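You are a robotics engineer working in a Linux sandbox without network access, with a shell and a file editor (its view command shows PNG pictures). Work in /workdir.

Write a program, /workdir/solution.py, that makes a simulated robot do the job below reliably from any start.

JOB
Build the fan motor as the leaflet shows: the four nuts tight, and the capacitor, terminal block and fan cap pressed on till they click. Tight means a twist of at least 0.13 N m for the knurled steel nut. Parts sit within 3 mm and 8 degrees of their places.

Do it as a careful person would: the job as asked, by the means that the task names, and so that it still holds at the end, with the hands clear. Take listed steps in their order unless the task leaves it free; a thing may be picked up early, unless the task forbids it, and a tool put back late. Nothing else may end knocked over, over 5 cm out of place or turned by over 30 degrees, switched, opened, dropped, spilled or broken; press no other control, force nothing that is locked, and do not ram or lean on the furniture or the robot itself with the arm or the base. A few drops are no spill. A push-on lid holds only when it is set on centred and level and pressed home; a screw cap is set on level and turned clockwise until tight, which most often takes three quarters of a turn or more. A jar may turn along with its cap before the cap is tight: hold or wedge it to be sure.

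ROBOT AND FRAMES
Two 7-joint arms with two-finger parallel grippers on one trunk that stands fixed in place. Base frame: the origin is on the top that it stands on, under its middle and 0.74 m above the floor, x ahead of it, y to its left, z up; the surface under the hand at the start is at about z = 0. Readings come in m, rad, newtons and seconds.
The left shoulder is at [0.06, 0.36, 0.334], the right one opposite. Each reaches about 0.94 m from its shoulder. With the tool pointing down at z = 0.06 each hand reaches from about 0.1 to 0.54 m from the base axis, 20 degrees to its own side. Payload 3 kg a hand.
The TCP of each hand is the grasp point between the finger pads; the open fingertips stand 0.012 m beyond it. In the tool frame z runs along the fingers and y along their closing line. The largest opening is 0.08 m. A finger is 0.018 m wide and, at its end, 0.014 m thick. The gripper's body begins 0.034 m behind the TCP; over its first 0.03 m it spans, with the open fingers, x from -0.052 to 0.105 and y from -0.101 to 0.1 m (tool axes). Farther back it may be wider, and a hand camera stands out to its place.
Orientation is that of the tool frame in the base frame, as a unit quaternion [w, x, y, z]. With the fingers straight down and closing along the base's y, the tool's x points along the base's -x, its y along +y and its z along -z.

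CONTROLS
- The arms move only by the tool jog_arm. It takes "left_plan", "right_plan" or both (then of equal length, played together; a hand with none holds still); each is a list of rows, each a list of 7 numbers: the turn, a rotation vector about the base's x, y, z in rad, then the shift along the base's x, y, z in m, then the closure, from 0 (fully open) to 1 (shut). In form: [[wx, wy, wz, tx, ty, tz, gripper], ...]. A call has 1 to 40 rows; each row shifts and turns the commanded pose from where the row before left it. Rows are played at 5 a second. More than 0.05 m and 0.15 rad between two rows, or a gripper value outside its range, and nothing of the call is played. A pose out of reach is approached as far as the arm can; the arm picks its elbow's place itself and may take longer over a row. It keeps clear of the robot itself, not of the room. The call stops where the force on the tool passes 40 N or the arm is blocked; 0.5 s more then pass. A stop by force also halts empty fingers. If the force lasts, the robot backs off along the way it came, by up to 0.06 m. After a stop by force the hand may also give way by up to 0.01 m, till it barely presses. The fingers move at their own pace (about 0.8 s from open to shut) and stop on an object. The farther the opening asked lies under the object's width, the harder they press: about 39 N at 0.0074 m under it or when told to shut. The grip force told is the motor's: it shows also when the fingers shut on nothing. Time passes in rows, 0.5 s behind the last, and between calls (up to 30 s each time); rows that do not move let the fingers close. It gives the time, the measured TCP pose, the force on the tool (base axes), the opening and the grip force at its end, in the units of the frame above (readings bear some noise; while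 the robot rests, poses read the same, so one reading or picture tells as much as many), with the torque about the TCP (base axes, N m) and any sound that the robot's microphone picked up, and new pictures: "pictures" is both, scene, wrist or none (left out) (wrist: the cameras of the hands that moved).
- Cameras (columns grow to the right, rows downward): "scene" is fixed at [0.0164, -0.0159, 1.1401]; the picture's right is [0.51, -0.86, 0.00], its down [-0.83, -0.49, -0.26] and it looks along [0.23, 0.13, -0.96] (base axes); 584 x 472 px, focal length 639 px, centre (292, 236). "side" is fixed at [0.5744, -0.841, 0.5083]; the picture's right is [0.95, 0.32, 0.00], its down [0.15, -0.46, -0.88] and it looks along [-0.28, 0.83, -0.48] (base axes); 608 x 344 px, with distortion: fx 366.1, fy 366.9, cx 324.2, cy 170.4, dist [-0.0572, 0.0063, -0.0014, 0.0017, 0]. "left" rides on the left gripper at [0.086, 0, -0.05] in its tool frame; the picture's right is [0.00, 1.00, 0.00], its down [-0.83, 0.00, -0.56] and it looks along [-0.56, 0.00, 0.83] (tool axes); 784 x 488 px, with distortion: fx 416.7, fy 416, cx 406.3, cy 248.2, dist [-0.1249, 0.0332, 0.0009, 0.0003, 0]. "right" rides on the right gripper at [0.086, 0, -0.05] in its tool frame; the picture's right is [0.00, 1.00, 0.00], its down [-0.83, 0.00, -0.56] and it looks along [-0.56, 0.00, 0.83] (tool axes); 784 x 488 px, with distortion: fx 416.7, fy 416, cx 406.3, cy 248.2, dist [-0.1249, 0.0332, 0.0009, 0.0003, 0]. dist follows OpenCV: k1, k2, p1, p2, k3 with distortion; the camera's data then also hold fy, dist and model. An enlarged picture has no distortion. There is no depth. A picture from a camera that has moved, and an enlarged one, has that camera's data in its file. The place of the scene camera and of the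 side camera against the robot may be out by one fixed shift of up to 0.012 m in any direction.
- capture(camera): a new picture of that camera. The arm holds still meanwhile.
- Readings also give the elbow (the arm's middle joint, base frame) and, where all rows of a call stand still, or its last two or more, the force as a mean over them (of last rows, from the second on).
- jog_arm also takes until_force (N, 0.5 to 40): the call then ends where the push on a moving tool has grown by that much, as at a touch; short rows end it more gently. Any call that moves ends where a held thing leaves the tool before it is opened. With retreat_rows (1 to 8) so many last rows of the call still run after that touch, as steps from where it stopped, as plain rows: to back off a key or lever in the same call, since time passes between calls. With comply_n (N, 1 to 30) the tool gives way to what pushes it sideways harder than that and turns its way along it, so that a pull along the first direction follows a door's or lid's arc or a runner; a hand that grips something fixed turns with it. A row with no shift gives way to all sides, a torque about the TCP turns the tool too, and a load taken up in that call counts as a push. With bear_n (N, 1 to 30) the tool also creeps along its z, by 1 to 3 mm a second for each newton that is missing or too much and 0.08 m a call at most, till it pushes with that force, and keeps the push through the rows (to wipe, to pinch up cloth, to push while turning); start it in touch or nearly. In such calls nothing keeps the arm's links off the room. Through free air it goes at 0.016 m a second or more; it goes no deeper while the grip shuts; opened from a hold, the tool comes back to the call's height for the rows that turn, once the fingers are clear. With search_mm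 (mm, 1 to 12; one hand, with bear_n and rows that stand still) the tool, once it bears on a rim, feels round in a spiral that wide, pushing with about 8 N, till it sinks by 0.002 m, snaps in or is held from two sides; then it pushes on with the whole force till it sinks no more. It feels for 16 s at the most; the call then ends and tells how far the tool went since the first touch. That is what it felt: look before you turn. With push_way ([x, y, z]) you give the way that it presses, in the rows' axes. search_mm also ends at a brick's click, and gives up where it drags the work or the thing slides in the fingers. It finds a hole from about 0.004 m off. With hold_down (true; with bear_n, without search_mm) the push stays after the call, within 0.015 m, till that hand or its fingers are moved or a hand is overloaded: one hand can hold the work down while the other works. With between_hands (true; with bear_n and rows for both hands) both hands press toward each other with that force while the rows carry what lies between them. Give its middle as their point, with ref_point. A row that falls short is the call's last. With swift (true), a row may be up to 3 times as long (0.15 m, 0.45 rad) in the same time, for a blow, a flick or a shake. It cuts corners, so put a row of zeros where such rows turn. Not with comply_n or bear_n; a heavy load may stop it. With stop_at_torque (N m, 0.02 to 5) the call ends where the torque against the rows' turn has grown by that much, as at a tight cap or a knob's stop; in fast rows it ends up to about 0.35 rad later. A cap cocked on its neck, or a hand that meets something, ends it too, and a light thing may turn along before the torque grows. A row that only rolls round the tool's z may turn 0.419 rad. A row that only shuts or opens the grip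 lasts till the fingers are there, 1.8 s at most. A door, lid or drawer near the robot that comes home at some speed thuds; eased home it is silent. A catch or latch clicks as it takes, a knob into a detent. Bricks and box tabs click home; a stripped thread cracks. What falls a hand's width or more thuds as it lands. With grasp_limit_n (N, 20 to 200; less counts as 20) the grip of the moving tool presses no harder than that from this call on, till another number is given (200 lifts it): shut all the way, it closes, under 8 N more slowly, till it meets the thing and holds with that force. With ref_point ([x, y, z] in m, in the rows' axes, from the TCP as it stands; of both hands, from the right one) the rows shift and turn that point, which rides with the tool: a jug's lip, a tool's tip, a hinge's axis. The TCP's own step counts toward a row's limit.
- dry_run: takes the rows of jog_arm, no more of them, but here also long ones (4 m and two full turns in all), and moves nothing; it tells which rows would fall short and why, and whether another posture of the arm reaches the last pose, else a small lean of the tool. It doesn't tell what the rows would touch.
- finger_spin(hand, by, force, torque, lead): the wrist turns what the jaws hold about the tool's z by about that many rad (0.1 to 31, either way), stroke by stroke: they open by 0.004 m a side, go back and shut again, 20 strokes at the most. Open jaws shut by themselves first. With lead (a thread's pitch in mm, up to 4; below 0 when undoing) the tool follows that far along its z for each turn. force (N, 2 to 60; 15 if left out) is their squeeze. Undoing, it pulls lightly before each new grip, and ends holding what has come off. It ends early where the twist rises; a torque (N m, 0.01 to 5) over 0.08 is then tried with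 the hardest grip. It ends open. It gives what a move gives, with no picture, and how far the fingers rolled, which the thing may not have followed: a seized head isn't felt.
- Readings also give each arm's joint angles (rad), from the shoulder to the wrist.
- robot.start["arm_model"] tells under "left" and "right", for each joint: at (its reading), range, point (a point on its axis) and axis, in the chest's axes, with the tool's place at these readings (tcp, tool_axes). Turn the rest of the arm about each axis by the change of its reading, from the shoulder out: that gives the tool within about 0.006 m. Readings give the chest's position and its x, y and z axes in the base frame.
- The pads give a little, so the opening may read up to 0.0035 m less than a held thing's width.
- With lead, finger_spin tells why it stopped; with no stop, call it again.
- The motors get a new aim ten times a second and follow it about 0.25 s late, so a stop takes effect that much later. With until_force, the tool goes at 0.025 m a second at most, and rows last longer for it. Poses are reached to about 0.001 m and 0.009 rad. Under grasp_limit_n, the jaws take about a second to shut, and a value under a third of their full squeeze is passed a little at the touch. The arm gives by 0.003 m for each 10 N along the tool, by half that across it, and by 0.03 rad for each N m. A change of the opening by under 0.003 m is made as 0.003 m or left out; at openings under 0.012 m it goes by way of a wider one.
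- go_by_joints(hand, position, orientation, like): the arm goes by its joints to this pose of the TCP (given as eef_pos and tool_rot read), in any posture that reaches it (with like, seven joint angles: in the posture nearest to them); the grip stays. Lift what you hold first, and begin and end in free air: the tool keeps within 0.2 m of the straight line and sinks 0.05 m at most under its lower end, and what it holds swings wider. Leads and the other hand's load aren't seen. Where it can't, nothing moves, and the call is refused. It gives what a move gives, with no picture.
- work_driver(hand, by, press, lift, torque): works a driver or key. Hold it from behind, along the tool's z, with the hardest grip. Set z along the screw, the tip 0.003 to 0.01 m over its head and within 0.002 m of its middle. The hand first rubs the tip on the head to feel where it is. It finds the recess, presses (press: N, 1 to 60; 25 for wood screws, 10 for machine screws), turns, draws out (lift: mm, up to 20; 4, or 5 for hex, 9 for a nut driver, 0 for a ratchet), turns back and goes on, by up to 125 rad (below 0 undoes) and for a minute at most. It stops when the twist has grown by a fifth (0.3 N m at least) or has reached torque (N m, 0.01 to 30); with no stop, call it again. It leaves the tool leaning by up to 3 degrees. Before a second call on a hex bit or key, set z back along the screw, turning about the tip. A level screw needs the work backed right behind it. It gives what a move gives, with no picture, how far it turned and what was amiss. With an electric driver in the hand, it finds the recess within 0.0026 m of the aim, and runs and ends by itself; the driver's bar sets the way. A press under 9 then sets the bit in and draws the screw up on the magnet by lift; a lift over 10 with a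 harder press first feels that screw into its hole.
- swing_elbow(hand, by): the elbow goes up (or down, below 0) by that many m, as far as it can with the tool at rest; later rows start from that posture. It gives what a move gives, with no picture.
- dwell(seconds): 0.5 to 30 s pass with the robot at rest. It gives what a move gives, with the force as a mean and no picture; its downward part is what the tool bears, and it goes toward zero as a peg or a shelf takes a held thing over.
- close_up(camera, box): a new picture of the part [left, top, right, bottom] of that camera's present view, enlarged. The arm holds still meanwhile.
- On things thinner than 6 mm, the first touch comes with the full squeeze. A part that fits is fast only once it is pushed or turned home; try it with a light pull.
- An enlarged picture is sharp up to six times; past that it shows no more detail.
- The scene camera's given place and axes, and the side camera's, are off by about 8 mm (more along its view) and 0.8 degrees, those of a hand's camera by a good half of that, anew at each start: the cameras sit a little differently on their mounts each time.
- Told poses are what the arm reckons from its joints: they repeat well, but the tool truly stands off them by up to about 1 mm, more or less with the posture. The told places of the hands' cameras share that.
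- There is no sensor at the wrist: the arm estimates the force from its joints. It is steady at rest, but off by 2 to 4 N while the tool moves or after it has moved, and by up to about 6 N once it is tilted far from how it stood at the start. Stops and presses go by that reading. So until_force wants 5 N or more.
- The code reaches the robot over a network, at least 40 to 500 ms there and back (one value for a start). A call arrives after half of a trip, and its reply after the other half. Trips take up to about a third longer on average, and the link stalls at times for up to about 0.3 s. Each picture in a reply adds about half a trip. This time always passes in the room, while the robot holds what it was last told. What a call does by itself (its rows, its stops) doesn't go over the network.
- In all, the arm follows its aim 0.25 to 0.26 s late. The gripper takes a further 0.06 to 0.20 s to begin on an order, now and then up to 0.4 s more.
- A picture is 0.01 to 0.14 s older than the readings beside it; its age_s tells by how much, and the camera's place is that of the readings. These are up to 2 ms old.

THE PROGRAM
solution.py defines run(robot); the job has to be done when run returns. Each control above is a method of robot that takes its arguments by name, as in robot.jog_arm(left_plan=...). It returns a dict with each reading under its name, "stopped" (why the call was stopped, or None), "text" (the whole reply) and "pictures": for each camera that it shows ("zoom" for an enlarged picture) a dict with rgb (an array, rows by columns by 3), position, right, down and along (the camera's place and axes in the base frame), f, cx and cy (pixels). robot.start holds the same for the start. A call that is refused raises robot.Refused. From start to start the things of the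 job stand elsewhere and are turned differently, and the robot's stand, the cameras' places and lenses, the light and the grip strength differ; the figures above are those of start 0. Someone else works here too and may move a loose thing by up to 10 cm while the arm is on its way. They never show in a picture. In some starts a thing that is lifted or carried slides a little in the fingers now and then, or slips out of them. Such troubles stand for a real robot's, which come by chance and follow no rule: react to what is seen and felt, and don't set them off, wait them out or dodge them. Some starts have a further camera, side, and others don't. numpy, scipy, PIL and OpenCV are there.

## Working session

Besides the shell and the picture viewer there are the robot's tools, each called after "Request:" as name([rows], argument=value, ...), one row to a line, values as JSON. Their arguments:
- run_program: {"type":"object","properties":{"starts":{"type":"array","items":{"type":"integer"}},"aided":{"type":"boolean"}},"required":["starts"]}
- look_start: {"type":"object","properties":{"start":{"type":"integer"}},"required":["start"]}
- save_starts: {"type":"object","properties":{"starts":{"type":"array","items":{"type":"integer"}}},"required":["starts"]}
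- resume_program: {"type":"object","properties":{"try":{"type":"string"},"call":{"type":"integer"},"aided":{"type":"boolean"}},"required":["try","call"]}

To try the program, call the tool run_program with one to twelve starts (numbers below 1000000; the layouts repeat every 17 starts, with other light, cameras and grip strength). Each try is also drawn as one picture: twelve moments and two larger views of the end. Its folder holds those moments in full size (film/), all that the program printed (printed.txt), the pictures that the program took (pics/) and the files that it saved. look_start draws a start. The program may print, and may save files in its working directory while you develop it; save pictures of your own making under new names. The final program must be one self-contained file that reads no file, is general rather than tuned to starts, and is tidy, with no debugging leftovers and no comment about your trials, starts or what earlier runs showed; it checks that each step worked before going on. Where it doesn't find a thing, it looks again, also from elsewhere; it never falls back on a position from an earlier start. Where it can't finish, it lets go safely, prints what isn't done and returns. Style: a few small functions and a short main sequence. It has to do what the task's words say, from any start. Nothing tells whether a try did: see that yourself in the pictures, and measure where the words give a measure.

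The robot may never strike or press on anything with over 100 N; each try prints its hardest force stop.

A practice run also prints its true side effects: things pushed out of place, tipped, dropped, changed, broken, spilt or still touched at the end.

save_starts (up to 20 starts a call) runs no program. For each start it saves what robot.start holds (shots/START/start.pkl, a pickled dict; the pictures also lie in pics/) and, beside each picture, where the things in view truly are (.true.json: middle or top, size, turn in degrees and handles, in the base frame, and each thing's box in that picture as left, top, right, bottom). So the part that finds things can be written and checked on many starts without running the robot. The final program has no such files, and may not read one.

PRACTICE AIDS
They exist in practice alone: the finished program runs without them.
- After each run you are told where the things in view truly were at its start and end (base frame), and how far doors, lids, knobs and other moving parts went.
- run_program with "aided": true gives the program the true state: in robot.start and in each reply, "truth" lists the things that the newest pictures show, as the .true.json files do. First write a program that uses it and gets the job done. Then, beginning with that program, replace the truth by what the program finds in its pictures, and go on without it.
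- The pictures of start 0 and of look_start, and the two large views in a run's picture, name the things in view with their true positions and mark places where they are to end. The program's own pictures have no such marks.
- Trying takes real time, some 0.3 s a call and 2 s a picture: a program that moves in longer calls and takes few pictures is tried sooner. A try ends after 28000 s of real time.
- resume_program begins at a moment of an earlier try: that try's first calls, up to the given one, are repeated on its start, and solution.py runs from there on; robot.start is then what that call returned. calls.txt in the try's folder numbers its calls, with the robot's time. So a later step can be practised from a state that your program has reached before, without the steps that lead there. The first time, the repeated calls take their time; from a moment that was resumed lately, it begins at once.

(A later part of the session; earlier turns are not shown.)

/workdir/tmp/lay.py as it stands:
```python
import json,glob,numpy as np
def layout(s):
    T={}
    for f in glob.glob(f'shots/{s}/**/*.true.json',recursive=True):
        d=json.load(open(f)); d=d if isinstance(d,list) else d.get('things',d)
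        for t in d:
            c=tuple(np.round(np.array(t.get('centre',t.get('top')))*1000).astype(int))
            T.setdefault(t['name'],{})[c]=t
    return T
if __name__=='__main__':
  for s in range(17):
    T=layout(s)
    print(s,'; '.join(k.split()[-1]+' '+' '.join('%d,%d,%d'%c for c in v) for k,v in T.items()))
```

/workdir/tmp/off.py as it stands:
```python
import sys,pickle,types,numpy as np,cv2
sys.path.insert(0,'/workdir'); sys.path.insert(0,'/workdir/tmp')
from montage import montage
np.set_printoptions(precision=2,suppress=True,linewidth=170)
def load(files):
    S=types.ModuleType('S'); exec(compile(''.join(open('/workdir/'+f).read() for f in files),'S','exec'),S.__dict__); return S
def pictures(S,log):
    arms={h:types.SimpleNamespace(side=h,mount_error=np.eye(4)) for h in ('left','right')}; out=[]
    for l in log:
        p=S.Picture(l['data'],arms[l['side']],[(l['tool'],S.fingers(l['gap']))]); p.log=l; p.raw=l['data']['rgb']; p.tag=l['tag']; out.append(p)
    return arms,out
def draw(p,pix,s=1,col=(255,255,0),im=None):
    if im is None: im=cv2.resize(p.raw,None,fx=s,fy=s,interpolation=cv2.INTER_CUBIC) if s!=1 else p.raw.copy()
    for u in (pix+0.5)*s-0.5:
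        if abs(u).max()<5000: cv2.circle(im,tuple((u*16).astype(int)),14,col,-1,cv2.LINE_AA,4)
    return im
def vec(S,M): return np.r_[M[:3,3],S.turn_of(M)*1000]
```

```bash
cd /workdir/runs && ls 026_start*/o*built_cap.jpg 026_start*/o*built_block.jpg; python3 -c "
import cv2,numpy as np,glob
fs=sorted(glob.glob('026_start19/o*built_cap.jpg'))+sorted(glob.glob('026_start23/o*built_cap.jpg'))[:1]+sorted(glob.glob('026_start23/o*built_block.jpg'))+sorted(glob.glob('026_start24/o*built_block.jpg'))[:1]+['026_start28/o682_capacitor.jpg','026_start28/o686_capacitor.jpg','026_start23/o378_nut.jpg']
print(fs)
ims=[cv2.resize(cv2.imread(f),(600,374)) for f in fs]
while len(ims)%3: ims.append(ims[0]*0)
cv2.imwrite('/workdir/tmp/v.png',np.vstack([np.hstack(ims[i:i+3]) for i in range(0,len(ims),3)]))
"; grep -A22 "INSTALL.*cap (" 026_start19/log.txt | cut -c1-200 | tail -16
```

```text
026_start19/o499_built_block.jpg
026_start19/o598_built_cap.jpg
026_start19/o604_built_cap.jpg
026_start23/o540_built_block.jpg
026_start23/o546_built_block.jpg
026_start23/o664_built_cap.jpg
026_start24/o578_built_block.jpg
026_start24/o584_built_block.jpg
026_start25/o487_built_block.jpg
026_start28/o637_built_block.jpg
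026_start28/o759_built_cap.jpg
['026_start19/o598_built_cap.jpg', '026_start19/o604_built_cap.jpg', '026_start23/o664_built_cap.jpg', '026_start23/o540_built_block.jpg', '026_start23/o546_built_block.jpg', '026_start24/o578_built_block.jpg', '026_start28/o682_capacitor.jpg', '026_start28/o686_capacitor.jpg', '026_start23/o378_nut.jpg']
[591 1778s cpu256 w5096]   see check_base base fit 0.36 like 0.15 clear 0.31 [  332.79   108.27    -2.06     0.11     0.16 -1970.57] d [ 1.14  2.52 -2.06] ERR[-0.2  0.3 -2.1]t0
[592 1781s cpu256 w5108]    > jog_arm {'until_force': 7} stopped in row 9 (left hand): 
[592 1781s cpu256 w5108]      at [346.8 140.1 134.1] [-0.9 -2.5  1.1] [0.27, -0.05, 0.05] gap 14.8
[593 1782s cpu256 w5117]      at [346.6 140.5 130. ] [-0.3 -3.8  2.6] [0.33, 0.23, 0.08] gap 14.8
[594 1784s cpu256 w5125]    > jog_arm {'until_force': 7} stopped in row 2 (left hand): 
[594 1784s cpu256 w5125]      at [346.7 140.3 129.4] [-0.6 -2.5  2.2] [0.35, 0.18, 0.0] gap 14.8
[594 1784s cpu256 w5125]   lowered [ 1.16 -0.21  3.73] [-0.6 -2.5  2.2] [ 0.66 -0.11 -0.    2.85 -0.01  0.4  -1.83] ''
[595 1785s cpu256 w5136]    > jog_arm {'bear_n': 12} heard: snap
[595 1785s cpu256 w5136]      at [346.9 139.9 128.2] [-2.9 -2.8 11.7] [0.14, 0.14, 0.11] gap 14.8
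[596 1787s cpu256 w5145]   let go 18.7 [-0.9 -0.1  2.6] 'snap'
[598 1789s cpu256 w5150]   proud cap 4.16 fit 0.73 like 0.8 clear 0.95 [ -0.43  -0.36   3.86 -14.02 -13.7    0.  ] ERR[15.4 99.5 78.4]t0
[598 1789s cpu256 w5150] MEND cap 4.16
[601 1796s cpu256 w5163]    > jog_arm {'until_force': 7} stopped in row 19 (left hand): 
[601 1796s cpu256 w5163]      at [347.4 140.7 136.6] [ 0.1 -0.8  2.4] [0.14, 0.03, 0.03] gap 10.1
[602 1813s cpu256 w5277]    > jog_arm {'bear_n': 10, 'search_mm': 2} the left tool went since the first touch: [0.0005, 0.0011, -0.0002]
[602 1813s cpu256 w5277]      at [347.8 141.  136.2] [-1.1 -2.3  9.8] [-0.02, 0.15, -0.02] gap 10.1
```

View /workdir/tmp/v.png

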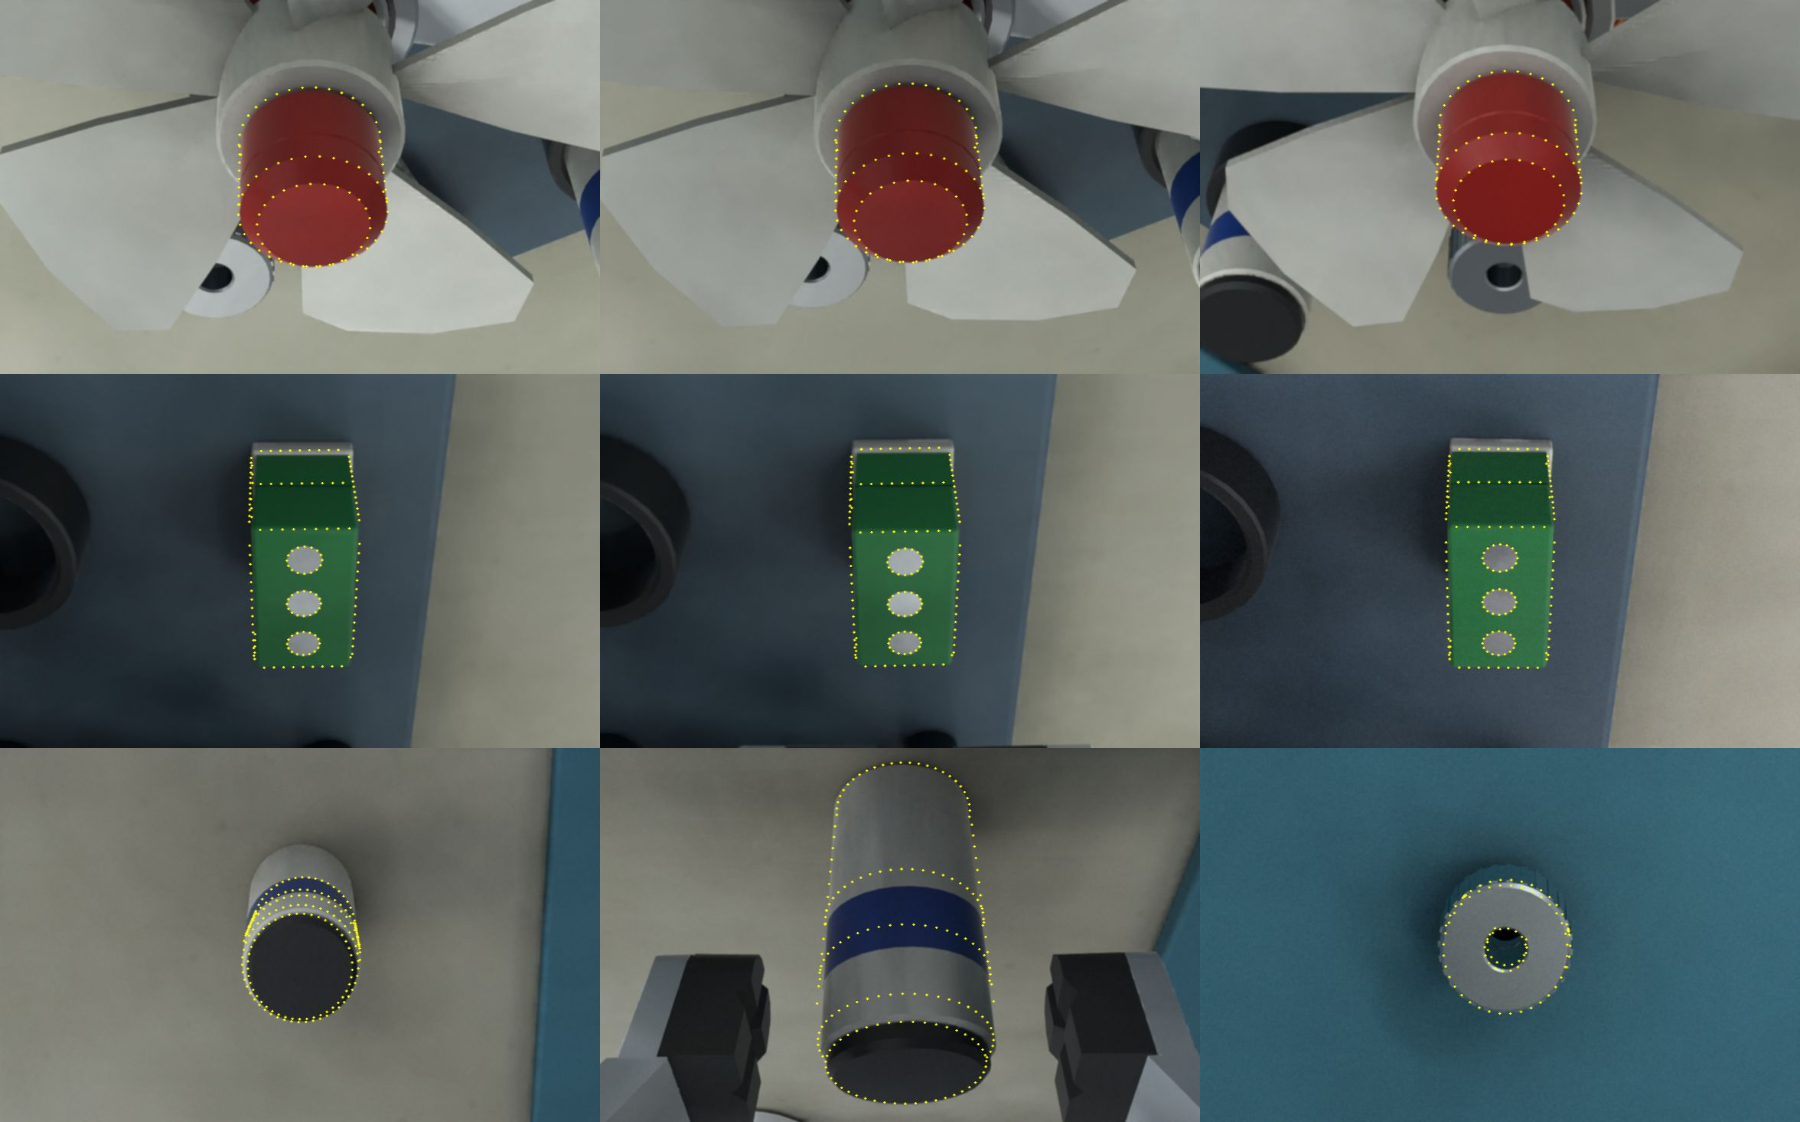

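```bash
cd /workdir/runs && grep -A14 "lowered" 026_start25/log.txt | grep -B3 -A9 "finger_spin" | cut -c1-330 | head -34; cat ../tmp/spins.py | head -30; grep -n "finger_spin" 026_start25/calls.txt | head -5
```

```text
--
[295 596s cpu168 w1429]   lowered [ 0.3  -0.87 -0.7 ] [0.  0.6 0.7] [ 0.9   0.11 -0.04  2.71  0.02  0.32  0.63] ''
[296 598s cpu168 w1432]   let go 25.0 [0.  0.7 0.6] ''
[297 651s cpu168 w1590]    > finger_spin {'by': 16, 'force': 35, 'torque': 0.17} fingers rolled: 16.005
[297 651s cpu168 w1590]    > finger_spin {'by': 16, 'force': 35, 'torque': 0.17} strokes: 6
[297 651s cpu168 w1590]      at [323.1  54.6  91.6] [-0.5  2.5  1.4] [-0.05, -0.13, -0.11] gap 28.1
[298 711s cpu168 w1795]    > finger_spin {'by': 16, 'force': 35, 'torque': 0.17} fingers rolled: 16.005
[298 711s cpu168 w1795]    > finger_spin {'by': 16, 'force': 35, 'torque': 0.17} strokes: 6
[298 711s cpu168 w1795]      at [321.9  55.1  91. ] [ 1.5  0.7 -0.4] [0.05, 0.02, -0.05] gap 28.1
[299 761s cpu168 w1982]    > finger_spin {'by': 16, 'force': 35, 'torque': 0.17} fingers rolled: 7.383
[299 761s cpu168 w1982]    > finger_spin {'by': 16, 'force': 35, 'torque': 0.17} strokes: 6
[299 761s cpu168 w1982]    > finger_spin {'by': 16, 'force': 35, 'torque': 0.17} stopped: the twist at the wrist rose to the torque asked for
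[299 761s cpu168 w1982]      at [322.6  58.   92.7] [0.6 2.6 0.7] [-0.11, 0.08, -0.03] gap 27.6
[300 776s cpu168 w2038]    > finger_spin {'by': 16, 'force': 35, 'torque': 0.17} fingers rolled: 0.559
[300 776s cpu168 w2038]    > finger_spin {'by': 16, 'force': 35, 'torque': 0.17} strokes: 2
[300 776s cpu168 w2038]    > finger_spin {'by': 16, 'force': 35, 'torque': 0.17} stopped: the twist at the wrist rose to the torque asked for
--
[325 850s cpu184 w2315]   lowered [ 2.46 -1.24 -0.71] [0.2 0.7 2.4] [ 0.94  0.28 -0.1   2.43  0.06  0.43 -0.74] ''
[326 851s cpu184 w2321]   let go 24.7 [0.1 0.1 1.5] ''
[327 912s cpu184 w2494]    > finger_spin {'by': 16, 'force': 35, 'torque': 0.17} fingers rolled: 16.005
[327 912s cpu184 w2494]    > finger_spin {'by': 16, 'force': 35, 'torque': 0.17} strokes: 7
[327 912s cpu184 w2494]      at [387.6  -1.9  90.5] [1.5 1.9 0.5] [-0.01, 0.2, -0.11] gap 27.8
[328 975s cpu184 w2684]    > finger_spin {'by': 16, 'force': 35, 'torque': 0.17} fingers rolled: 16.005
[328 975s cpu184 w2684]    > finger_spin {'by': 16, 'force': 35, 'torque': 0.17} strokes: 7
[328 975s cpu184 w2684]      at [387.5  -2.1  89.5] [-0.6  1.2 -1.4] [0.01, -0.09, -0.05] gap 27.8
[329 1012s cpu184 w2844]    > finger_spin {'by': 16, 'force': 35, 'torque': 0.17} fingers rolled: 6.004
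[329 1012s cpu184 w2844]    > finger_spin {'by': 16, 'force': 35, 'torque': 0.17} strokes: 5
[329 1012s cpu184 w2844]    > finger_spin {'by': 16, 'force': 35, 'torque': 0.17} stopped: the twist at the wrist rose to the torque asked for
[329 1012s cpu184 w2844]      at [387.7  -1.8  89.1] [2.2 1.9 1.5] [-0.1, 0.03, -0.13] gap 27.0
[330 1023s cpu184 w2894]    > finger_spin {'by': 16, 'force': 35, 'torque': 0.17} fingers rolled: 0.035
[330 1023s cpu184 w2894]    > finger_spin {'by': 16, 'force': 35, 'torque': 0.17} strokes: 2
[330 1023s cpu184 w2894]    > finger_spin {'by': 16, 'force': 35, 'torque': 0.17} stopped: the twist at the wrist rose to the torque asked for
--
[375 1141s cpu219 w3216]   lowered [ 0.41 -1.68 -1.18] [ 0.1 -0.6  7.3] [ 0.74  0.18 -0.01  2.6  -0.02  0.36 -0.79] ''
import re,sys,glob
for d in sys.argv[1:]:
    L=open(d+'/log.txt').read().split('\n'); out=[]
    for i,l in enumerate(L):
        if 'INSTALL' in l and ' nut' in l: out.append('\n '+d[-7:]+l.split(']')[0].split()[0]+l.split('INSTALL')[1])
        if 'lowered' in l and out and 'nut' in [x for x in L[:i] if 'INSTALL' in x][-1]: out.append('q'+re.sub(r'\s+',' ',l.split('] [')[-1].split(']')[0]))
        m=re.search(r'fingers rolled: ([\d.-]+)',l)
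        if m:
            blk=' '.join(L[i-1:i+4]); n=l.split()[0]; blk=' '.join(x for x in L[i-2:i+5] if x.startswith(n+' '))
            z=re.search(r' at \[ *\S+ +\S+ +([\d.]+)',blk)
            out.append('%.1f%s@%s'%(float(m[1]),'T' if 'twist' in blk else 'F' if 'force on' in blk else '',z[1] if z else ''))
        if 'proud nut' in l: out.append('proud '+l.split('proud nut')[1].split()[0])
    print(*out)
297:297 650.7 s finger_spin
298:298 711.3 s finger_spin
299:299 761.3 s finger_spin
300:300 775.8 s finger_spin
301:301 796.2 s finger_spin
```

```bash
cd /workdir && cat tmp/f.py; wc -l tmp/fake.py; cat tmp/fake.py | head -150
```

```text
import sys,os; sys.path.insert(0,'/workdir/tmp')
from off import *
from fake import Fake
import lay,time
os.chdir('/workdir')
for st in map(int,sys.argv[1:]):
    S=load(['src/'+f for f in sorted(os.listdir('src'))]+['tmp/dev.py'])
    r=Fake(S,st); F=pickle.load(open(f'tmp/found{st}.pkl','rb')); os.makedirs(f'/tmp/fake{st}',exist_ok=True); S.LOG.append(open(f'/tmp/fake{st}/log.txt','w'))
    S.OVERLAYS=False; S.locate=lambda shape,frames,*a: (frames[0],1.0); S.recognise=lambda *a: True; S.proud=lambda *a: 0; S.pickle=types.SimpleNamespace(dump=lambda *a:0); S.open=lambda *a:None
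    def survey(cell):
        r.cell=cell; cell.room=S.room_cloud()
        S.tour(cell,*S.TOURS[0]); cell.room=F['room']
        cell.parts=[S.Part(n,f) for n,f in F['parts']]; cell.flat=np.array(F['flat']); cell.unseen=np.zeros((0,3))
        for p in cell.parts:
            if p.frame[2,2]>.99: p.stand(S.UP)
        K=int(os.environ.get('FROM',0))
        for step in S.STEPS[:K]:
            p=[p for p in cell.named(step.name) if not p.built][0]; p.frame=cell.base.frame@step.seat; p.built=True; cell.done.append(step)
    S.survey=survey
    S.build=lambda cell,step,b=S.build: step in cell.done or (len(cell.done)<int(os.environ.get('TO',99)) and b(cell,step))
    def close_on(arm,part,f=S.close_on): r.width=S.width_at(part,S.inv(arm.tool)@part.frame)/1000; f(arm,part)
    S.close_on=close_on
    t=time.time(); print(st,end=' '); S.run(r); print('   hops',r.hops,'%.0fs'%(time.time()-t),flush=True)
34 tmp/fake.py
"""kinematics-only stand-in for the robot"""
import pickle,numpy as np,sys
sys.path.insert(0,'/workdir/tmp'); import lay
class Fake:
    class Refused(Exception): pass
    def __init__(s,S,start):
        s.S=S; s.start=pickle.load(open(f'/workdir/shots/{start}/start.pkl','rb')); s.r=dict(s.start); s.r['text']=''
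        s.start['truth']=[t for v in lay.layout(start).values() for t in v.values()]
        s.start['truth'].sort(key=lambda t:t['name']!='motor base')
        s.q={h:np.array(s.start[h+'_joint angles']) for h in ('left','right')}; s.n=0; s.hops=0
    def tool(s,h):
        p,R=s.S.link_frames(h,s.q[h])[-1]; T=np.eye(4); T[:3,:3]=R[0]; T[:3,3]=p[0]; return T
    def out(s):
        r=dict(s.r); s.n+=1
        for h in s.q:
            T=s.tool(h); r[h+'_eef_pos']=T[:3,3]/1000; r[h+'_tool_rot']=np.roll(s.S.Rotation.from_matrix(T[:3,:3]).as_quat(),1); r[h+'_joint angles']=s.q[h]
            C=T@s.S.MOUNT; r['pictures']=dict(r['pictures']); r['pictures'][h]=dict(s.start['pictures'][h],position=C[:3,3]/1000,right=C[:3,0],down=C[:3,1],along=C[:3,2])
        return r
    def jog_arm(s,**k):
        for h in s.q:
            T=s.tool(h)
            for row in k.get(h+'_plan',[]):
                T=T.copy(); T[:3,:3]=s.S.Rotation.from_rotvec(row[:3]).as_matrix()@T[:3,:3]; T[:3,3]+=np.array(row[3:6])*1000
                s.q[h]=s.S.follow(h,s.q[h][None],T)[0][0]; s.r[h+'_finger_gap']=0.08*(1-row[6]) or s.width
        return dict(s.out(),heard='snap' if 'bear_n' in k else '')
    def finger_spin(s,by,**k): return {**s.out(),'fingers rolled':by}
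    def go_by_joints(s,hand,position,orientation,like):
        s.q[hand]=np.array(like); s.hops+=1; return s.out()
    def close_up(s,camera,box):
        r=s.out(); r['pictures']={'zoom':r['pictures'][camera]}; return r

LEAF={}
def leaflet(start):
    T=lay.layout(start); sl=np.array(list(T['distance sleeve'])); return sl
```

```bash
cd /workdir/runs && awk -F'[][ ]' '($2>=428 && $2<=446)' 026_start19/log.txt | cut -c1-260 | head -40; cd ..; python3 tmp/spins.py runs/026_start{19,23,24,25,28}
```

```text
[428 1356s cpu218 w3858] INSTALL left nut (-1, -34, 73)
[431 1362s cpu219 w3880]   see check_load nut fit 0.7 like 0.72 clear 1.0 [324.69  94.7  192.61  -0.81   5.41 915.29] d [-0.48 -0.5  -0.15] ERR[-0.3 -1.3  0.1]t0
[431 1362s cpu219 w3880]   held nut gap 16.9 [   -0.32     0.     -17.41     0.58    -0.33 -2094.32] change [ 0.    0.56 -0.   -0.   -0.    0.  ]
[432 1362s cpu219 w3883]   see check_base base fit 0.84 like 0.67 clear 0.58 [  359.42    90.44    -0.06     0.61     0.29 -1696.53] d [-0.21  0.14 -0.06] ERR[-0.6 -0.6 -0.1]t0
[434 1365s cpu219 w3892]   see check_load nut fit 0.7 like 0.72 clear 1.0 [325.2   96.33  90.59   4.     3.24 922.46] d [-0.39  0.06 -0.16] ERR[-0.8 -0.7  0.1]t0
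[434 1365s cpu219 w3892]   held nut gap 16.9 [   -0.32     0.56   -17.41     0.58    -0.33 -2094.32] change [ 0. -0. -0. -0. -0.  0.]
[435 1365s cpu219 w3895]   see check_base base fit 0.83 like 0.6 clear 0.54 [  359.32    90.43    -0.1      0.77    -0.05 -1695.89] d [-0.12 -0.03 -0.1 ] ERR[-0.7 -0.6 -0.1]t0
[436 1368s cpu219 w3906]    > jog_arm {'until_force': 7} stopped in row 8 (left hand): 
[436 1368s cpu219 w3906]      at [325.9  96.3  95.1] [ 0.1 -2.5  1.4] [0.47, 0.04, 0.1] gap 16.9
[436 1368s cpu219 w3906]   lowered [ 0.49  0.08 -0.19] [ 0.1 -2.5  1.4] [ 0.76  0.04  0.02  2.8  -0.02  0.29 -2.47] ''
[437 1370s cpu220 w3910]   let go 24.8 [ 0.1 -2.5  1.2] ''
[438 1428s cpu220 w4137]    > finger_spin {'by': 16, 'force': 35, 'torque': 0.17} fingers rolled: 16.005
[438 1428s cpu220 w4137]    > finger_spin {'by': 16, 'force': 35, 'torque': 0.17} strokes: 6
[438 1428s cpu220 w4137]      at [325.9  96.4  93.9] [ 0.8 -0.7  0.7] [0.1, 0.14, 0.06] gap 28.1
[439 1486s cpu220 w4369]    > finger_spin {'by': 16, 'force': 35, 'torque': 0.17} fingers rolled: 16.005
[439 1486s cpu220 w4369]    > finger_spin {'by': 16, 'force': 35, 'torque': 0.17} strokes: 6
[439 1486s cpu220 w4369]      at [325.8  96.3  92.5] [-0.2 -1.   0.6] [0.23, 0.15, -0.02] gap 28.1
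[440 1513s cpu220 w4477]    > finger_spin {'by': 16, 'force': 35, 'torque': 0.17} stopped: the force on the tool passed its limit at 43 N (the readings are from after the stop); the commanded pose is now the measured one
[440 1513s cpu220 w4477]    > finger_spin {'by': 16, 'force': 35, 'torque': 0.17} fingers rolled: 6.021
[440 1513s cpu220 w4477]    > finger_spin {'by': 16, 'force': 35, 'torque': 0.17} strokes: 3
[440 1513s cpu220 w4477]      at [313.3 111.5  92.7] [-0.5 -2.7  0.6] [0.26, 0.05, -0.08] gap 27.7
[441 1521s cpu220 w4508]    > finger_spin {'by': 16, 'force': 35, 'torque': 0.17} stopped: the force on the tool passed its limit at 40 N (the readings are from after the stop); the commanded pose is now the measured one
[441 1521s cpu220 w4508]    > finger_spin {'by': 16, 'force': 35, 'torque': 0.17} fingers rolled: 0.0
[441 1521s cpu220 w4508]    > finger_spin {'by': 16, 'force': 35, 'torque': 0.17} strokes: 1
[441 1521s cpu220 w4508]      at [308.  114.5  92.4] [ 0.5 -2.9  1.9] [0.25, 0.15, 0.07] gap 16.6
[442 1524s cpu220 w4521]    > finger_spin {'by': 2, 'force': 60, 'torque': 0.3} stopped: the force on the tool passed its limit at 40 N (the readings are from after the stop); the commanded pose is now the measured one
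[442 1524s cpu220 w4521]    > finger_spin {'by': 2, 'force': 60, 'torque': 0.3} fingers rolled: 0.0
[442 1524s cpu220 w4521]    > finger_spin {'by': 2, 'force': 60, 'torque': 0.3} strokes: 0
[442 1524s cpu220 w4521]      at [304.2 118.4  92.4] [ 0.1 -1.9  4.2] [0.18, 0.19, 0.05] gap 16.6
[444 1525s cpu220 w4530]   proud nut 0.0 fit 0.18 like 0.19 clear 1.0 [ 0.05 -0.04 11.56 -1.73  8.72 -0.01] ERR[ 23.7 -26.4   0.4]t0
[445 1527s cpu220 w4533] STEP 13 block

 start19[345 right nut (-69, -34, 73) q 1.1 0.49 -0.01 2.06 0.01 0.59 1.47 16.0@91.8 16.0@91.2 5.6T@90.3 0.0T@90.1 2.0@89.9 proud 0.13 
 start19[373 left nut (-1, 34, 73) q 0.68 0.16 0.01 2.62 -0. 0.35 0.3  16.0@92.4 16.0@91. 5.5T@90.8 0.0T@90.6 0.0T@90.4 proud -0.25 
 start19[400 left nut (-69, 34, 73) q 0.52 0.1 0.01 2.73 -0.02 0.32 -2.45 16.0@92.8 16.0@90.5 6.0T@89.4 0.3T@89.3 2.0@89.3 proud 0.24 
 start19[428 left nut (-1, -34, 73) q 0.76 0.04 0.02 2.8 -0.02 0.29 -2.47 16.0@93.9 16.0@92.5 6.0F@92.7 0.0F@92.4 0.0F@92.4 proud 0.0

 start23[310 right nut (-69, -34, 73) q 1.14 0.41 0.07 2.2 -0.06 0.54 -1.63 16.0@92.9 16.0@92.1 5.9T@91.2 1.4T@91.3 2.0@91.4 proud 0.07 
 start23[338 left nut (-1, 34, 73) q 0.8 0.06 -0.01 2.79 0.02 0.29 0.53 16.0@92.8 16.0@91.2 6.1T@91. 1.4T@91.1 2.0@91.2 proud -0.93 
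 start23[415 right nut (-69, 34, 73) q 1.05 0.47 0.05 2.1 -0.04 0.58 -0.45 16.0@93.1 16.0@90.8 6.0T@89.5 6.4T@88.2 2.0@88.1 proud 0.0 
 start23[463 right nut (-1, -34, 73) q 0.99 0.28 0.16 2.43 -0.09 0.44 1.21 16.0@92.5 16.0@90.5 6.2T@90. 0.9T@89.9 2.0@89.7 proud 0.27

 start24[281 left nut (-69, -34, 73) q 0.95 0.25 -0.01 2.48 0.01 0.41 -0.74 16.0@92.2 16.0@91. 6.1T@90.4 0.0T@90.3 2.0@89.9 proud -0.0 
 start24[316 right nut (-1, 34, 73) q 0.62 0.15 0.04 2.64 -0.01 0.35 -0.82 16.0@93.2 16.0@91.1 6.0T@90.6 0.0T@90.5 2.0@90.6 proud 0.21 
 start24[403 right nut (-69, 34, 73) q 0.83 0.25 -0.06 2.48 0.06 0.42 1.59 16.0@92.5 16.0@90.5 5.6T@89.9 1.1T@90. 2.0@89.8 proud 0.61 
 start24[452 left nut (-1, -34, 73) q 1. 0.35 0.03 2.3 -0.02 0.49 -1.93 16.0@92.4 16.0@89.3 6.4T@88.4 0.0T@88.2 2.0@88.5 proud 2.88 1.6T@93.5 0.6T@93.6 0.6T@94.2 0.0T@94.1 0.9T@94.6 0.8T@94.6 0.0T@94.4 0.9T@94.1 1.7T@93.9 3.1T@94.8 3.1T@95.4 0.0T@95.3 0.0T@95.1 0.7T@95.2 0.0T@95. 2.3T@95. 2.0@95.5 proud 3.92 0.0T@93.8 1.7T@93.8 4.0T@94.4 0.7T@94.2 1.5T@94.5 1.6T@94.6 6.2@96.2 0.3T@95.5 0.0T@95.4 0.7T@94.7 0.0T@94.5 2.4T@94.2 0.0T@94.1 0.8T@93.6 0.0T@93.4 0.9T@93.3 2.1T@93.3 0.8T@93.5 2.0@94.1

 start25[288 left nut (-69, -34, 73) q 0.9 0.11 -0.04 2.71 0.02 0.32 0.63 16.0@91.6 16.0@91. 7.4T@92.7 0.6T@93.2 1.1@91. proud 0.0 
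 start25[316 left nut (-1, 34, 73) q 0.94 0.28 -0.1 2.43 0.06 0.43 -0.74 16.0@90.5 16.0@89.5 6.0T@89.1 0.0T@89. 2.0@89.4 proud 0.0 
 start25[366 left nut (-69, 34, 73) q 0.74 0.18 -0.01 2.6 -0.02 0.36 -0.79 16.0@91.8 16.0@90.3 5.8T@89.8 0.0T@89.6 2.0@90. proud -0.63 
 start25[401 right nut (-1, -34, 73) q 0.9 0.18 0.04 2.58 -0. 0.38 0.64 16.0@91. 16.0@87.9 6.2T@86.5 1.4T@86.4 2.0@86.4 proud 1.96

 start28[338 right nut (-69, -34, 73) q 1.19 0.45 0.03 2.13 -0.03 0.56 -1.61 16.0@94.3 16.0@92.8 5.4T@93.2 0.0T@93.3 2.0@93. proud 0.0 
 start28[364 right nut (-1, 34, 73) q 1. 0.37 0.06 2.26 -0.03 0.51 1.38 16.0@92.7 16.0@91.6 5.7T@90.6 0.0T@90.5 2.0@90.4 proud 0.25 
 start28[389 right nut (-69, 34, 73) q 1.07 0.5 0.04 2.03 -0.02 0.61 0.9  16.0@92.7 16.0@92. 5.9T@90.6 0.2T@90.6 2.0@90.5 proud 0.45 
 start28[434 right nut (-1, -34, 73) q 1.11 0.31 0.07 2.36 -0.05 0.47 -0.33 16.0@95.4 16.0@93.3 5.7T@92.4 0.0T@92.4 2.0@92.5 proud -0.0
```

```bash
cd /workdir/runs && awk -F'[][ ]' '($2>=405 && $2<=432)' 026_start22/log.txt | cut -c1-330 | head -24; echo; awk -F'[][ ]' '($2>=205 && $2<=226)' 026_start17/log.txt | cut -c1-330 | head -24; sed -n '410,424p' 026_start22/calls.txt
```

```text
[405 1258s cpu196 w3523]   see check_base base fit 0.82 like 0.53 clear 0.46 [  290.67    -7.61    -0.41     1.57    -0.09 -1532.09] d [-0.09 -0.13 -0.41] ERR[-0.4  0.3 -0.4]t0
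[406 1261s cpu196 w3532]    > jog_arm {'until_force': 7} stopped in row 8 (left hand): 
[406 1261s cpu196 w3532]      at [256.5  -7.8  97. ] [ 0.  -1.6  1.2] [0.0, -0.01, -0.23] gap 16.5
[406 1261s cpu196 w3532]   lowered [ 0.16 -0.16 -0.18] [ 0.  -1.6  1.2] [ 1.03  0.12  0.05  2.67 -0.01  0.34 -1.76] ''
[407 1263s cpu196 w3537]   let go 24.5 [ 0.1 -1.8  0.7] ''
[409 1325s cpu197 w3760]    > finger_spin {'by': 16, 'force': 35, 'torque': 0.17} fingers rolled: 16.005
[409 1325s cpu197 w3760]    > finger_spin {'by': 16, 'force': 35, 'torque': 0.17} strokes: 7
[409 1325s cpu197 w3760]      at [256.6  -7.9  92.4] [0.1 0.  0.7] [-0.07, -0.24, -0.24] gap 27.9
[410 1385s cpu197 w4015]    > finger_spin {'by': 16, 'force': 35, 'torque': 0.17} fingers rolled: 16.005
[410 1385s cpu197 w4015]    > finger_spin {'by': 16, 'force': 35, 'torque': 0.17} strokes: 7
[410 1385s cpu197 w4015]      at [251.9  -3.2  90.1] [ 0.3 -0.2 -0.1] [-0.04, 0.01, -0.12] gap 27.9
[411 1420s cpu197 w4166]    > finger_spin {'by': 16, 'force': 35, 'torque': 0.17} fingers rolled: 6.039
[411 1420s cpu197 w4166]    > finger_spin {'by': 16, 'force': 35, 'torque': 0.17} strokes: 5
[411 1420s cpu197 w4166]    > finger_spin {'by': 16, 'force': 35, 'torque': 0.17} stopped: the twist at the wrist rose to the torque asked for
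[411 1420s cpu197 w4166]      at [250.5  -1.   89.2] [ 1.  -0.3  0.3] [-0.05, 0.09, -0.18] gap 27.9
[412 1432s cpu197 w4205]    > finger_spin {'by': 16, 'force': 35, 'torque': 0.17} fingers rolled: 0.035
[412 1432s cpu197 w4205]    > finger_spin {'by': 16, 'force': 35, 'torque': 0.17} strokes: 2
[412 1432s cpu197 w4205]    > finger_spin {'by': 16, 'force': 35, 'torque': 0.17} stopped: the twist at the wrist rose to the torque asked for
[412 1432s cpu197 w4205]      at [250.5  -1.   89.1] [ 1.6 -1.4  0.4] [0.22, 0.08, -0.25] gap 27.7
[413 1449s cpu197 w4274]    > finger_spin {'by': 2, 'force': 60, 'torque': 0.3} fingers rolled: 0.838
[413 1449s cpu197 w4274]    > finger_spin {'by': 2, 'force': 60, 'torque': 0.3} strokes: 2
[413 1449s cpu197 w4274]    > finger_spin {'by': 2, 'force': 60, 'torque': 0.3} stopped: the twist at the wrist rose to the torque asked for
[413 1449s cpu197 w4274]      at [250.5  -1.2  88.9] [1.  0.4 0.1] [-0.05, -0.01, -0.27] gap 27.0
[415 1450s cpu197 w4280]   proud nut 0.0 fit 0.21 like -0.0 clear 0.96 [-0.04  0.09  0.34 -8.55  1.76 -0.01] ERR[ 6.6 -7.   0.1]t0

[206 408s cpu112 w967]   see check_load sleeve fit 0.96 like 0.71 clear 0.98 [ 386.41  147.79   90.28    4.25   -2.24 -424.  ] d [ 0.16  0.11 -0.19] ERR[ 0.3 -0.3 -1.7]t0
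[206 408s cpu112 w967]   held sleeve gap 11.0 [   -0.02     0.1    -55.69    -1.21     2.09 -1045.7 ] change [ 0.    0.02  0.    0.   -0.    0.  ]
[207 408s cpu112 w969]   see check_base base fit 0.83 like 0.24 clear 0.4 [  357.58    74.82    -1.48    -0.48     0.94 -1471.6 ] d [-1.72 -1.54 -1.48] ERR[-0.4 -0.2 -1.5]t0
[209 419s cpu112 w1000]    > jog_arm {'until_force': 7} stopped in row 1 (left hand): 
[209 419s cpu112 w1000]      at [384.4 147.1  66.4] [-1.8  0.4  3. ] [-0.22, 0.06, 0.06] gap 11.0
[209 419s cpu112 w1000]   lowered [-0.23  0.43  0.2 ] [-1.8  0.4  3. ] [ 0.53  0.18  0.04  2.75 -0.04  0.22  1.23] ''
[210 420s cpu112 w1003]   let go 15.0 [ 0.4 -1.2  1.7] ''
[212 422s cpu112 w1008]   proud sleeve -0.49 fit 0.83 like 0.77 clear 0.69 [-0.2   0.16 -0.56 -2.23 -3.93  0.  ] ERR[ 0.6 -0.2 -1.5]t0
[213 424s cpu112 w1011] STEP 6 sleeve
[217 434s cpu117 w1030]    > REFUSED go_by_joints it found no way there; nothing moved
[219 435s cpu117 w1033]    > REFUSED go_by_joints it found no way there; nothing moved
[221 436s cpu117 w1035]    > REFUSED go_by_joints it found no way there; nothing moved
[223 438s cpu117 w1037]    > REFUSED go_by_joints it found no way there; nothing moved
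[223 438s cpu117 w1037] TROUBLE it found no way there; nothing moved in travel travel travel travel travel
410 1384.8 s finger_spin
411 1419.8 s finger_spin
412 1431.5 s finger_spin
413 1448.6 s finger_spin
414 1450.2 s jog_arm
415 1450.4 s close_up
416 1451.8 s jog_arm
417 1456.1 s go_by_joints
418 1457.5 s go_by_joints
419 1458.7 s go_by_joints
420 1459.6 s jog_arm
421 1460.4 s jog_arm
422 1463.8 s jog_arm
423 1464.7 s jog_arm
424 1468.2 s jog_arm
```

```bash
cd /workdir/runs && grep -n -A40 "STEP 13" 026_start22/log.txt | cut -c1-250 | head -30; echo; grep -A22 "^\[223" 026_start17/log.txt | cut -c1-250 | head -30; ls 026_start22/pics | tail -5; ls 026_start22/film
```

```text
336:[416 1452s cpu197 w4281] STEP 13 block
337-[418 1456s cpu200 w4289]    > REFUSED go_by_joints it found no way there; nothing moved
338-[420 1458s cpu200 w4291]    > REFUSED go_by_joints it found no way there; nothing moved
339-[421 1458s cpu200 w4291]    > REFUSED go_by_joints it found no way there; nothing moved
340-[423 1459s cpu200 w4294]    > REFUSED go_by_joints it found no way there; nothing moved
341-[423 1459s cpu200 w4294] TROUBLE it found no way there; nothing moved in travel travel travel travel travel
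342-[426 1460s cpu202 w4302]    > REFUSED go_by_joints it found no way there; nothing moved
343-[427 1460s cpu202 w4302]    > REFUSED go_by_joints it found no way there; nothing moved
344-[428 1460s cpu202 w4303]    > REFUSED go_by_joints it found no way there; nothing moved
345-[428 1460s cpu202 w4303] TROUBLE it found no way there; nothing moved in take_part reach travel travel travel
346-[431 1465s cpu204 w4311]    > REFUSED go_by_joints it found no way there; nothing moved
347-[432 1465s cpu204 w4311]    > REFUSED go_by_joints it found no way there; nothing moved
348-[433 1465s cpu204 w4312]    > REFUSED go_by_joints it found no way there; nothing moved
349-[433 1465s cpu204 w4312] TROUBLE it found no way there; nothing moved in take_part reach travel travel travel
350-[436 1469s cpu207 w4320]    > REFUSED go_by_joints it found no way there; nothing moved
351-[437 1469s cpu207 w4320]    > REFUSED go_by_joints it found no way there; nothing moved
352-[438 1469s cpu207 w4320]    > REFUSED go_by_joints it found no way there; nothing moved
353-[438 1469s cpu207 w4320] TROUBLE it found no way there; nothing moved in take_part reach travel travel travel
354-[441 1473s cpu209 w4328]    > REFUSED go_by_joints it found no way there; nothing moved
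355-[442 1473s cpu209 w4328]    > REFUSED go_by_joints it found no way there; nothing moved
356-[443 1473s cpu209 w4329]    > REFUSED go_by_joints it found no way there; nothing moved
357-[443 1473s cpu209 w4329] TROUBLE it found no way there; nothing moved in take_part reach travel travel travel
358-[446 1478s cpu211 w4336]    > REFUSED go_by_joints it found no way there; nothing moved
359-[447 1478s cpu211 w4336]    > REFUSED go_by_joints it found no way there; nothing moved
360-[448 1478s cpu211 w4337]    > REFUSED go_by_joints it found no way there; nothing moved
361-[448 1478s cpu211 w4337] TROUBLE it found no way there; nothing moved in take_part reach travel travel travel
362-[451 1482s cpu214 w4345]    > REFUSED go_by_joints it found no way there; nothing moved
363-[452 1482s cpu214 w4345]    > REFUSED go_by_joints it found no way there; nothing moved
364-[453 1482s cpu214 w4345]    > REFUSED go_by_joints it found no way there; nothing moved
365-[453 1482s cpu214 w4345] TROUBLE it found no way there; nothing moved in take_part reach travel travel travel

[223 438s cpu117 w1037]    > REFUSED go_by_joints it found no way there; nothing moved
[223 438s cpu117 w1037] TROUBLE it found no way there; nothing moved in travel travel travel travel travel
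[227 447s cpu121 w1054] PICK left sleeve [254.3  355.16  32.84] top [254.19 355.27 120.86] tool [ 254.19  355.27   60.84 3110.42  409.5     5.07] [ 1.35 -0.23 -1.13  2.87  2.61 -0.41  0.99]
[228 447s cpu121 w1056]   see recognise sleeve fit 0.96 like 0.89 clear 1.0 [253.99 355.82   4.27  -1.77   1.39 200.  ] ERR[-1.  -1.1 -1.7]t0
[230 449s cpu121 w1059]   see refine sleeve fit 0.95 like 0.89 clear 1.0 [254.06 355.86   4.41  -1.66   1.06 200.  ] d [0.06 0.03 0.15] ERR[-0.9 -1.1 -1.6]t0
[231 452s cpu121 w1062]    > jog_arm {'until_force': 8} left hand out of reach, approached as far as the arm can: row 4 (row 4: the arm would meet the robot's body; short by 0.003 m and 0.0 rad)
[231 452s cpu121 w1062] TROUBLE the fingers met something on the way to the sleeve in build advance take_part pick
[235 464s cpu126 w1080] PICK left sleeve [254.08 355.91  32.41] top [254.08 355.91 120.41] tool [ 254.08  355.91   60.41 3100.56 -506.09   -0.  ] [ 1.39 -0.22 -1.17  2.87  2.61 -0.42  0.4 ]
[236 464s cpu126 w1081]   see recognise sleeve fit 0.97 like 0.89 clear 1.0 [254.26 356.29   4.3   -1.45   1.74   0.01] ERR[-0.7 -0.7 -1.7]t0
[238 466s cpu126 w1085]   see refine sleeve fit 0.94 like 0.89 clear 1.0 [254.25 356.28   4.41  -1.31   2.28   0.01] d [-0.   -0.01  0.1 ] ERR[-0.7 -0.7 -1.6]t0
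[239 468s cpu127 w1088]    > jog_arm {'until_force': 8} left hand out of reach, approached as far as the arm can: row 3 (row 3: the arm would meet the robot's body; short by 0.004 m and 0.0 rad)
[239 468s cpu127 w1088] TROUBLE the fingers met something on the way to the sleeve in build advance take_part pick
[243 481s cpu132 w1104] PICK left sleeve [254.31 356.31  32.41] top [254.31 356.31 120.41] tool [ 254.31  356.31   60.41 3034.55 -813.09   -0.  ] [ 1.39 -0.22 -1.17  2.86  2.62 -0.42  0.19]
[244 481s cpu132 w1105]   see recognise sleeve fit 0.95 like 0.88 clear 1.0 [254.13 356.37   4.16  -1.02   1.4  100.01] ERR[-0.8 -0.6 -1.8]t0
[246 483s cpu132 w1108]   see refine sleeve fit 0.96 like 0.89 clear 1.0 [254.38 356.09   4.85  -0.08   4.2  100.02] d [ 0.34 -0.3   0.68] ERR[-0.5 -0.9 -1.2]t0
[247 484s cpu132 w1109]    > jog_arm {'until_force': 8} left hand out of reach, approached as far as the arm can: row 2 (row 2: the arm would meet the robot's body; short by 0.004 m and 0.0 rad)
[247 484s cpu132 w1109] TROUBLE the fingers met something on the way to the sleeve in build advance take_part pick
[251 497s cpu137 w1128] PICK left sleeve [254.5  356.1   32.84] top [254.5  356.1  120.84] tool [  254.5    356.1     60.84  2958.92 -1055.64    -0.  ] [ 1.38 -0.22 -1.17  2.86  2.62 -0.42  0.02]
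[252 497s cpu137 w1130]   see recognise sleeve fit 0.97 like 0.89 clear 1.0 [253.99 356.     4.33  -0.27   2.34 300.03] ERR[-0.9 -1.  -1.7]t0
[254 498s cpu137 w1133]   see refine sleeve fit 0.93 like 0.86 clear 1.0 [254.39 356.32   4.5   -0.74   1.86 300.03] d [0.39 0.33 0.17] ERR[-0.6 -0.7 -1.5]t0
[255 501s cpu137 w1136]    > jog_arm {'until_force': 8} left hand out of reach, approached as far as the arm can: row 4 (row 4: the arm would meet the robot's body; short by 0.004 m and 0.0 rad)
[255 501s cpu137 w1136] TROUBLE the fingers met something on the way to the sleeve in build advance take_part pick
[259 514s cpu143 w1156] PICK left sleeve [254.44 356.35  32.5 ] top [254.44 356.35 120.5 ] tool [  254.44   356.35    60.5   2924.9  -1146.54    -0.  ] [ 1.37 -0.23 -1.15  2.87  2.61 -0.42 -0.02]
[260 514s cpu143 w1158]   see recognise sleeve fit 0.95 like 0.87 clear 1.0 [254.39 356.38   4.29  -1.07   1.51 200.03] ERR[-0.6 -0.6 -1.7]t0
452_zoom.png
453_zoom.json
453_zoom.png
465_zoom.json
465_zoom.png
00_0s.png
01_36s.png
02_76s.png
03_151s.png
04_196s.png
05_281s.png
06_351s.png
07_485s.png
08_687s.png
09_1078s.png
10_1261s.png
11_1523s.png
```

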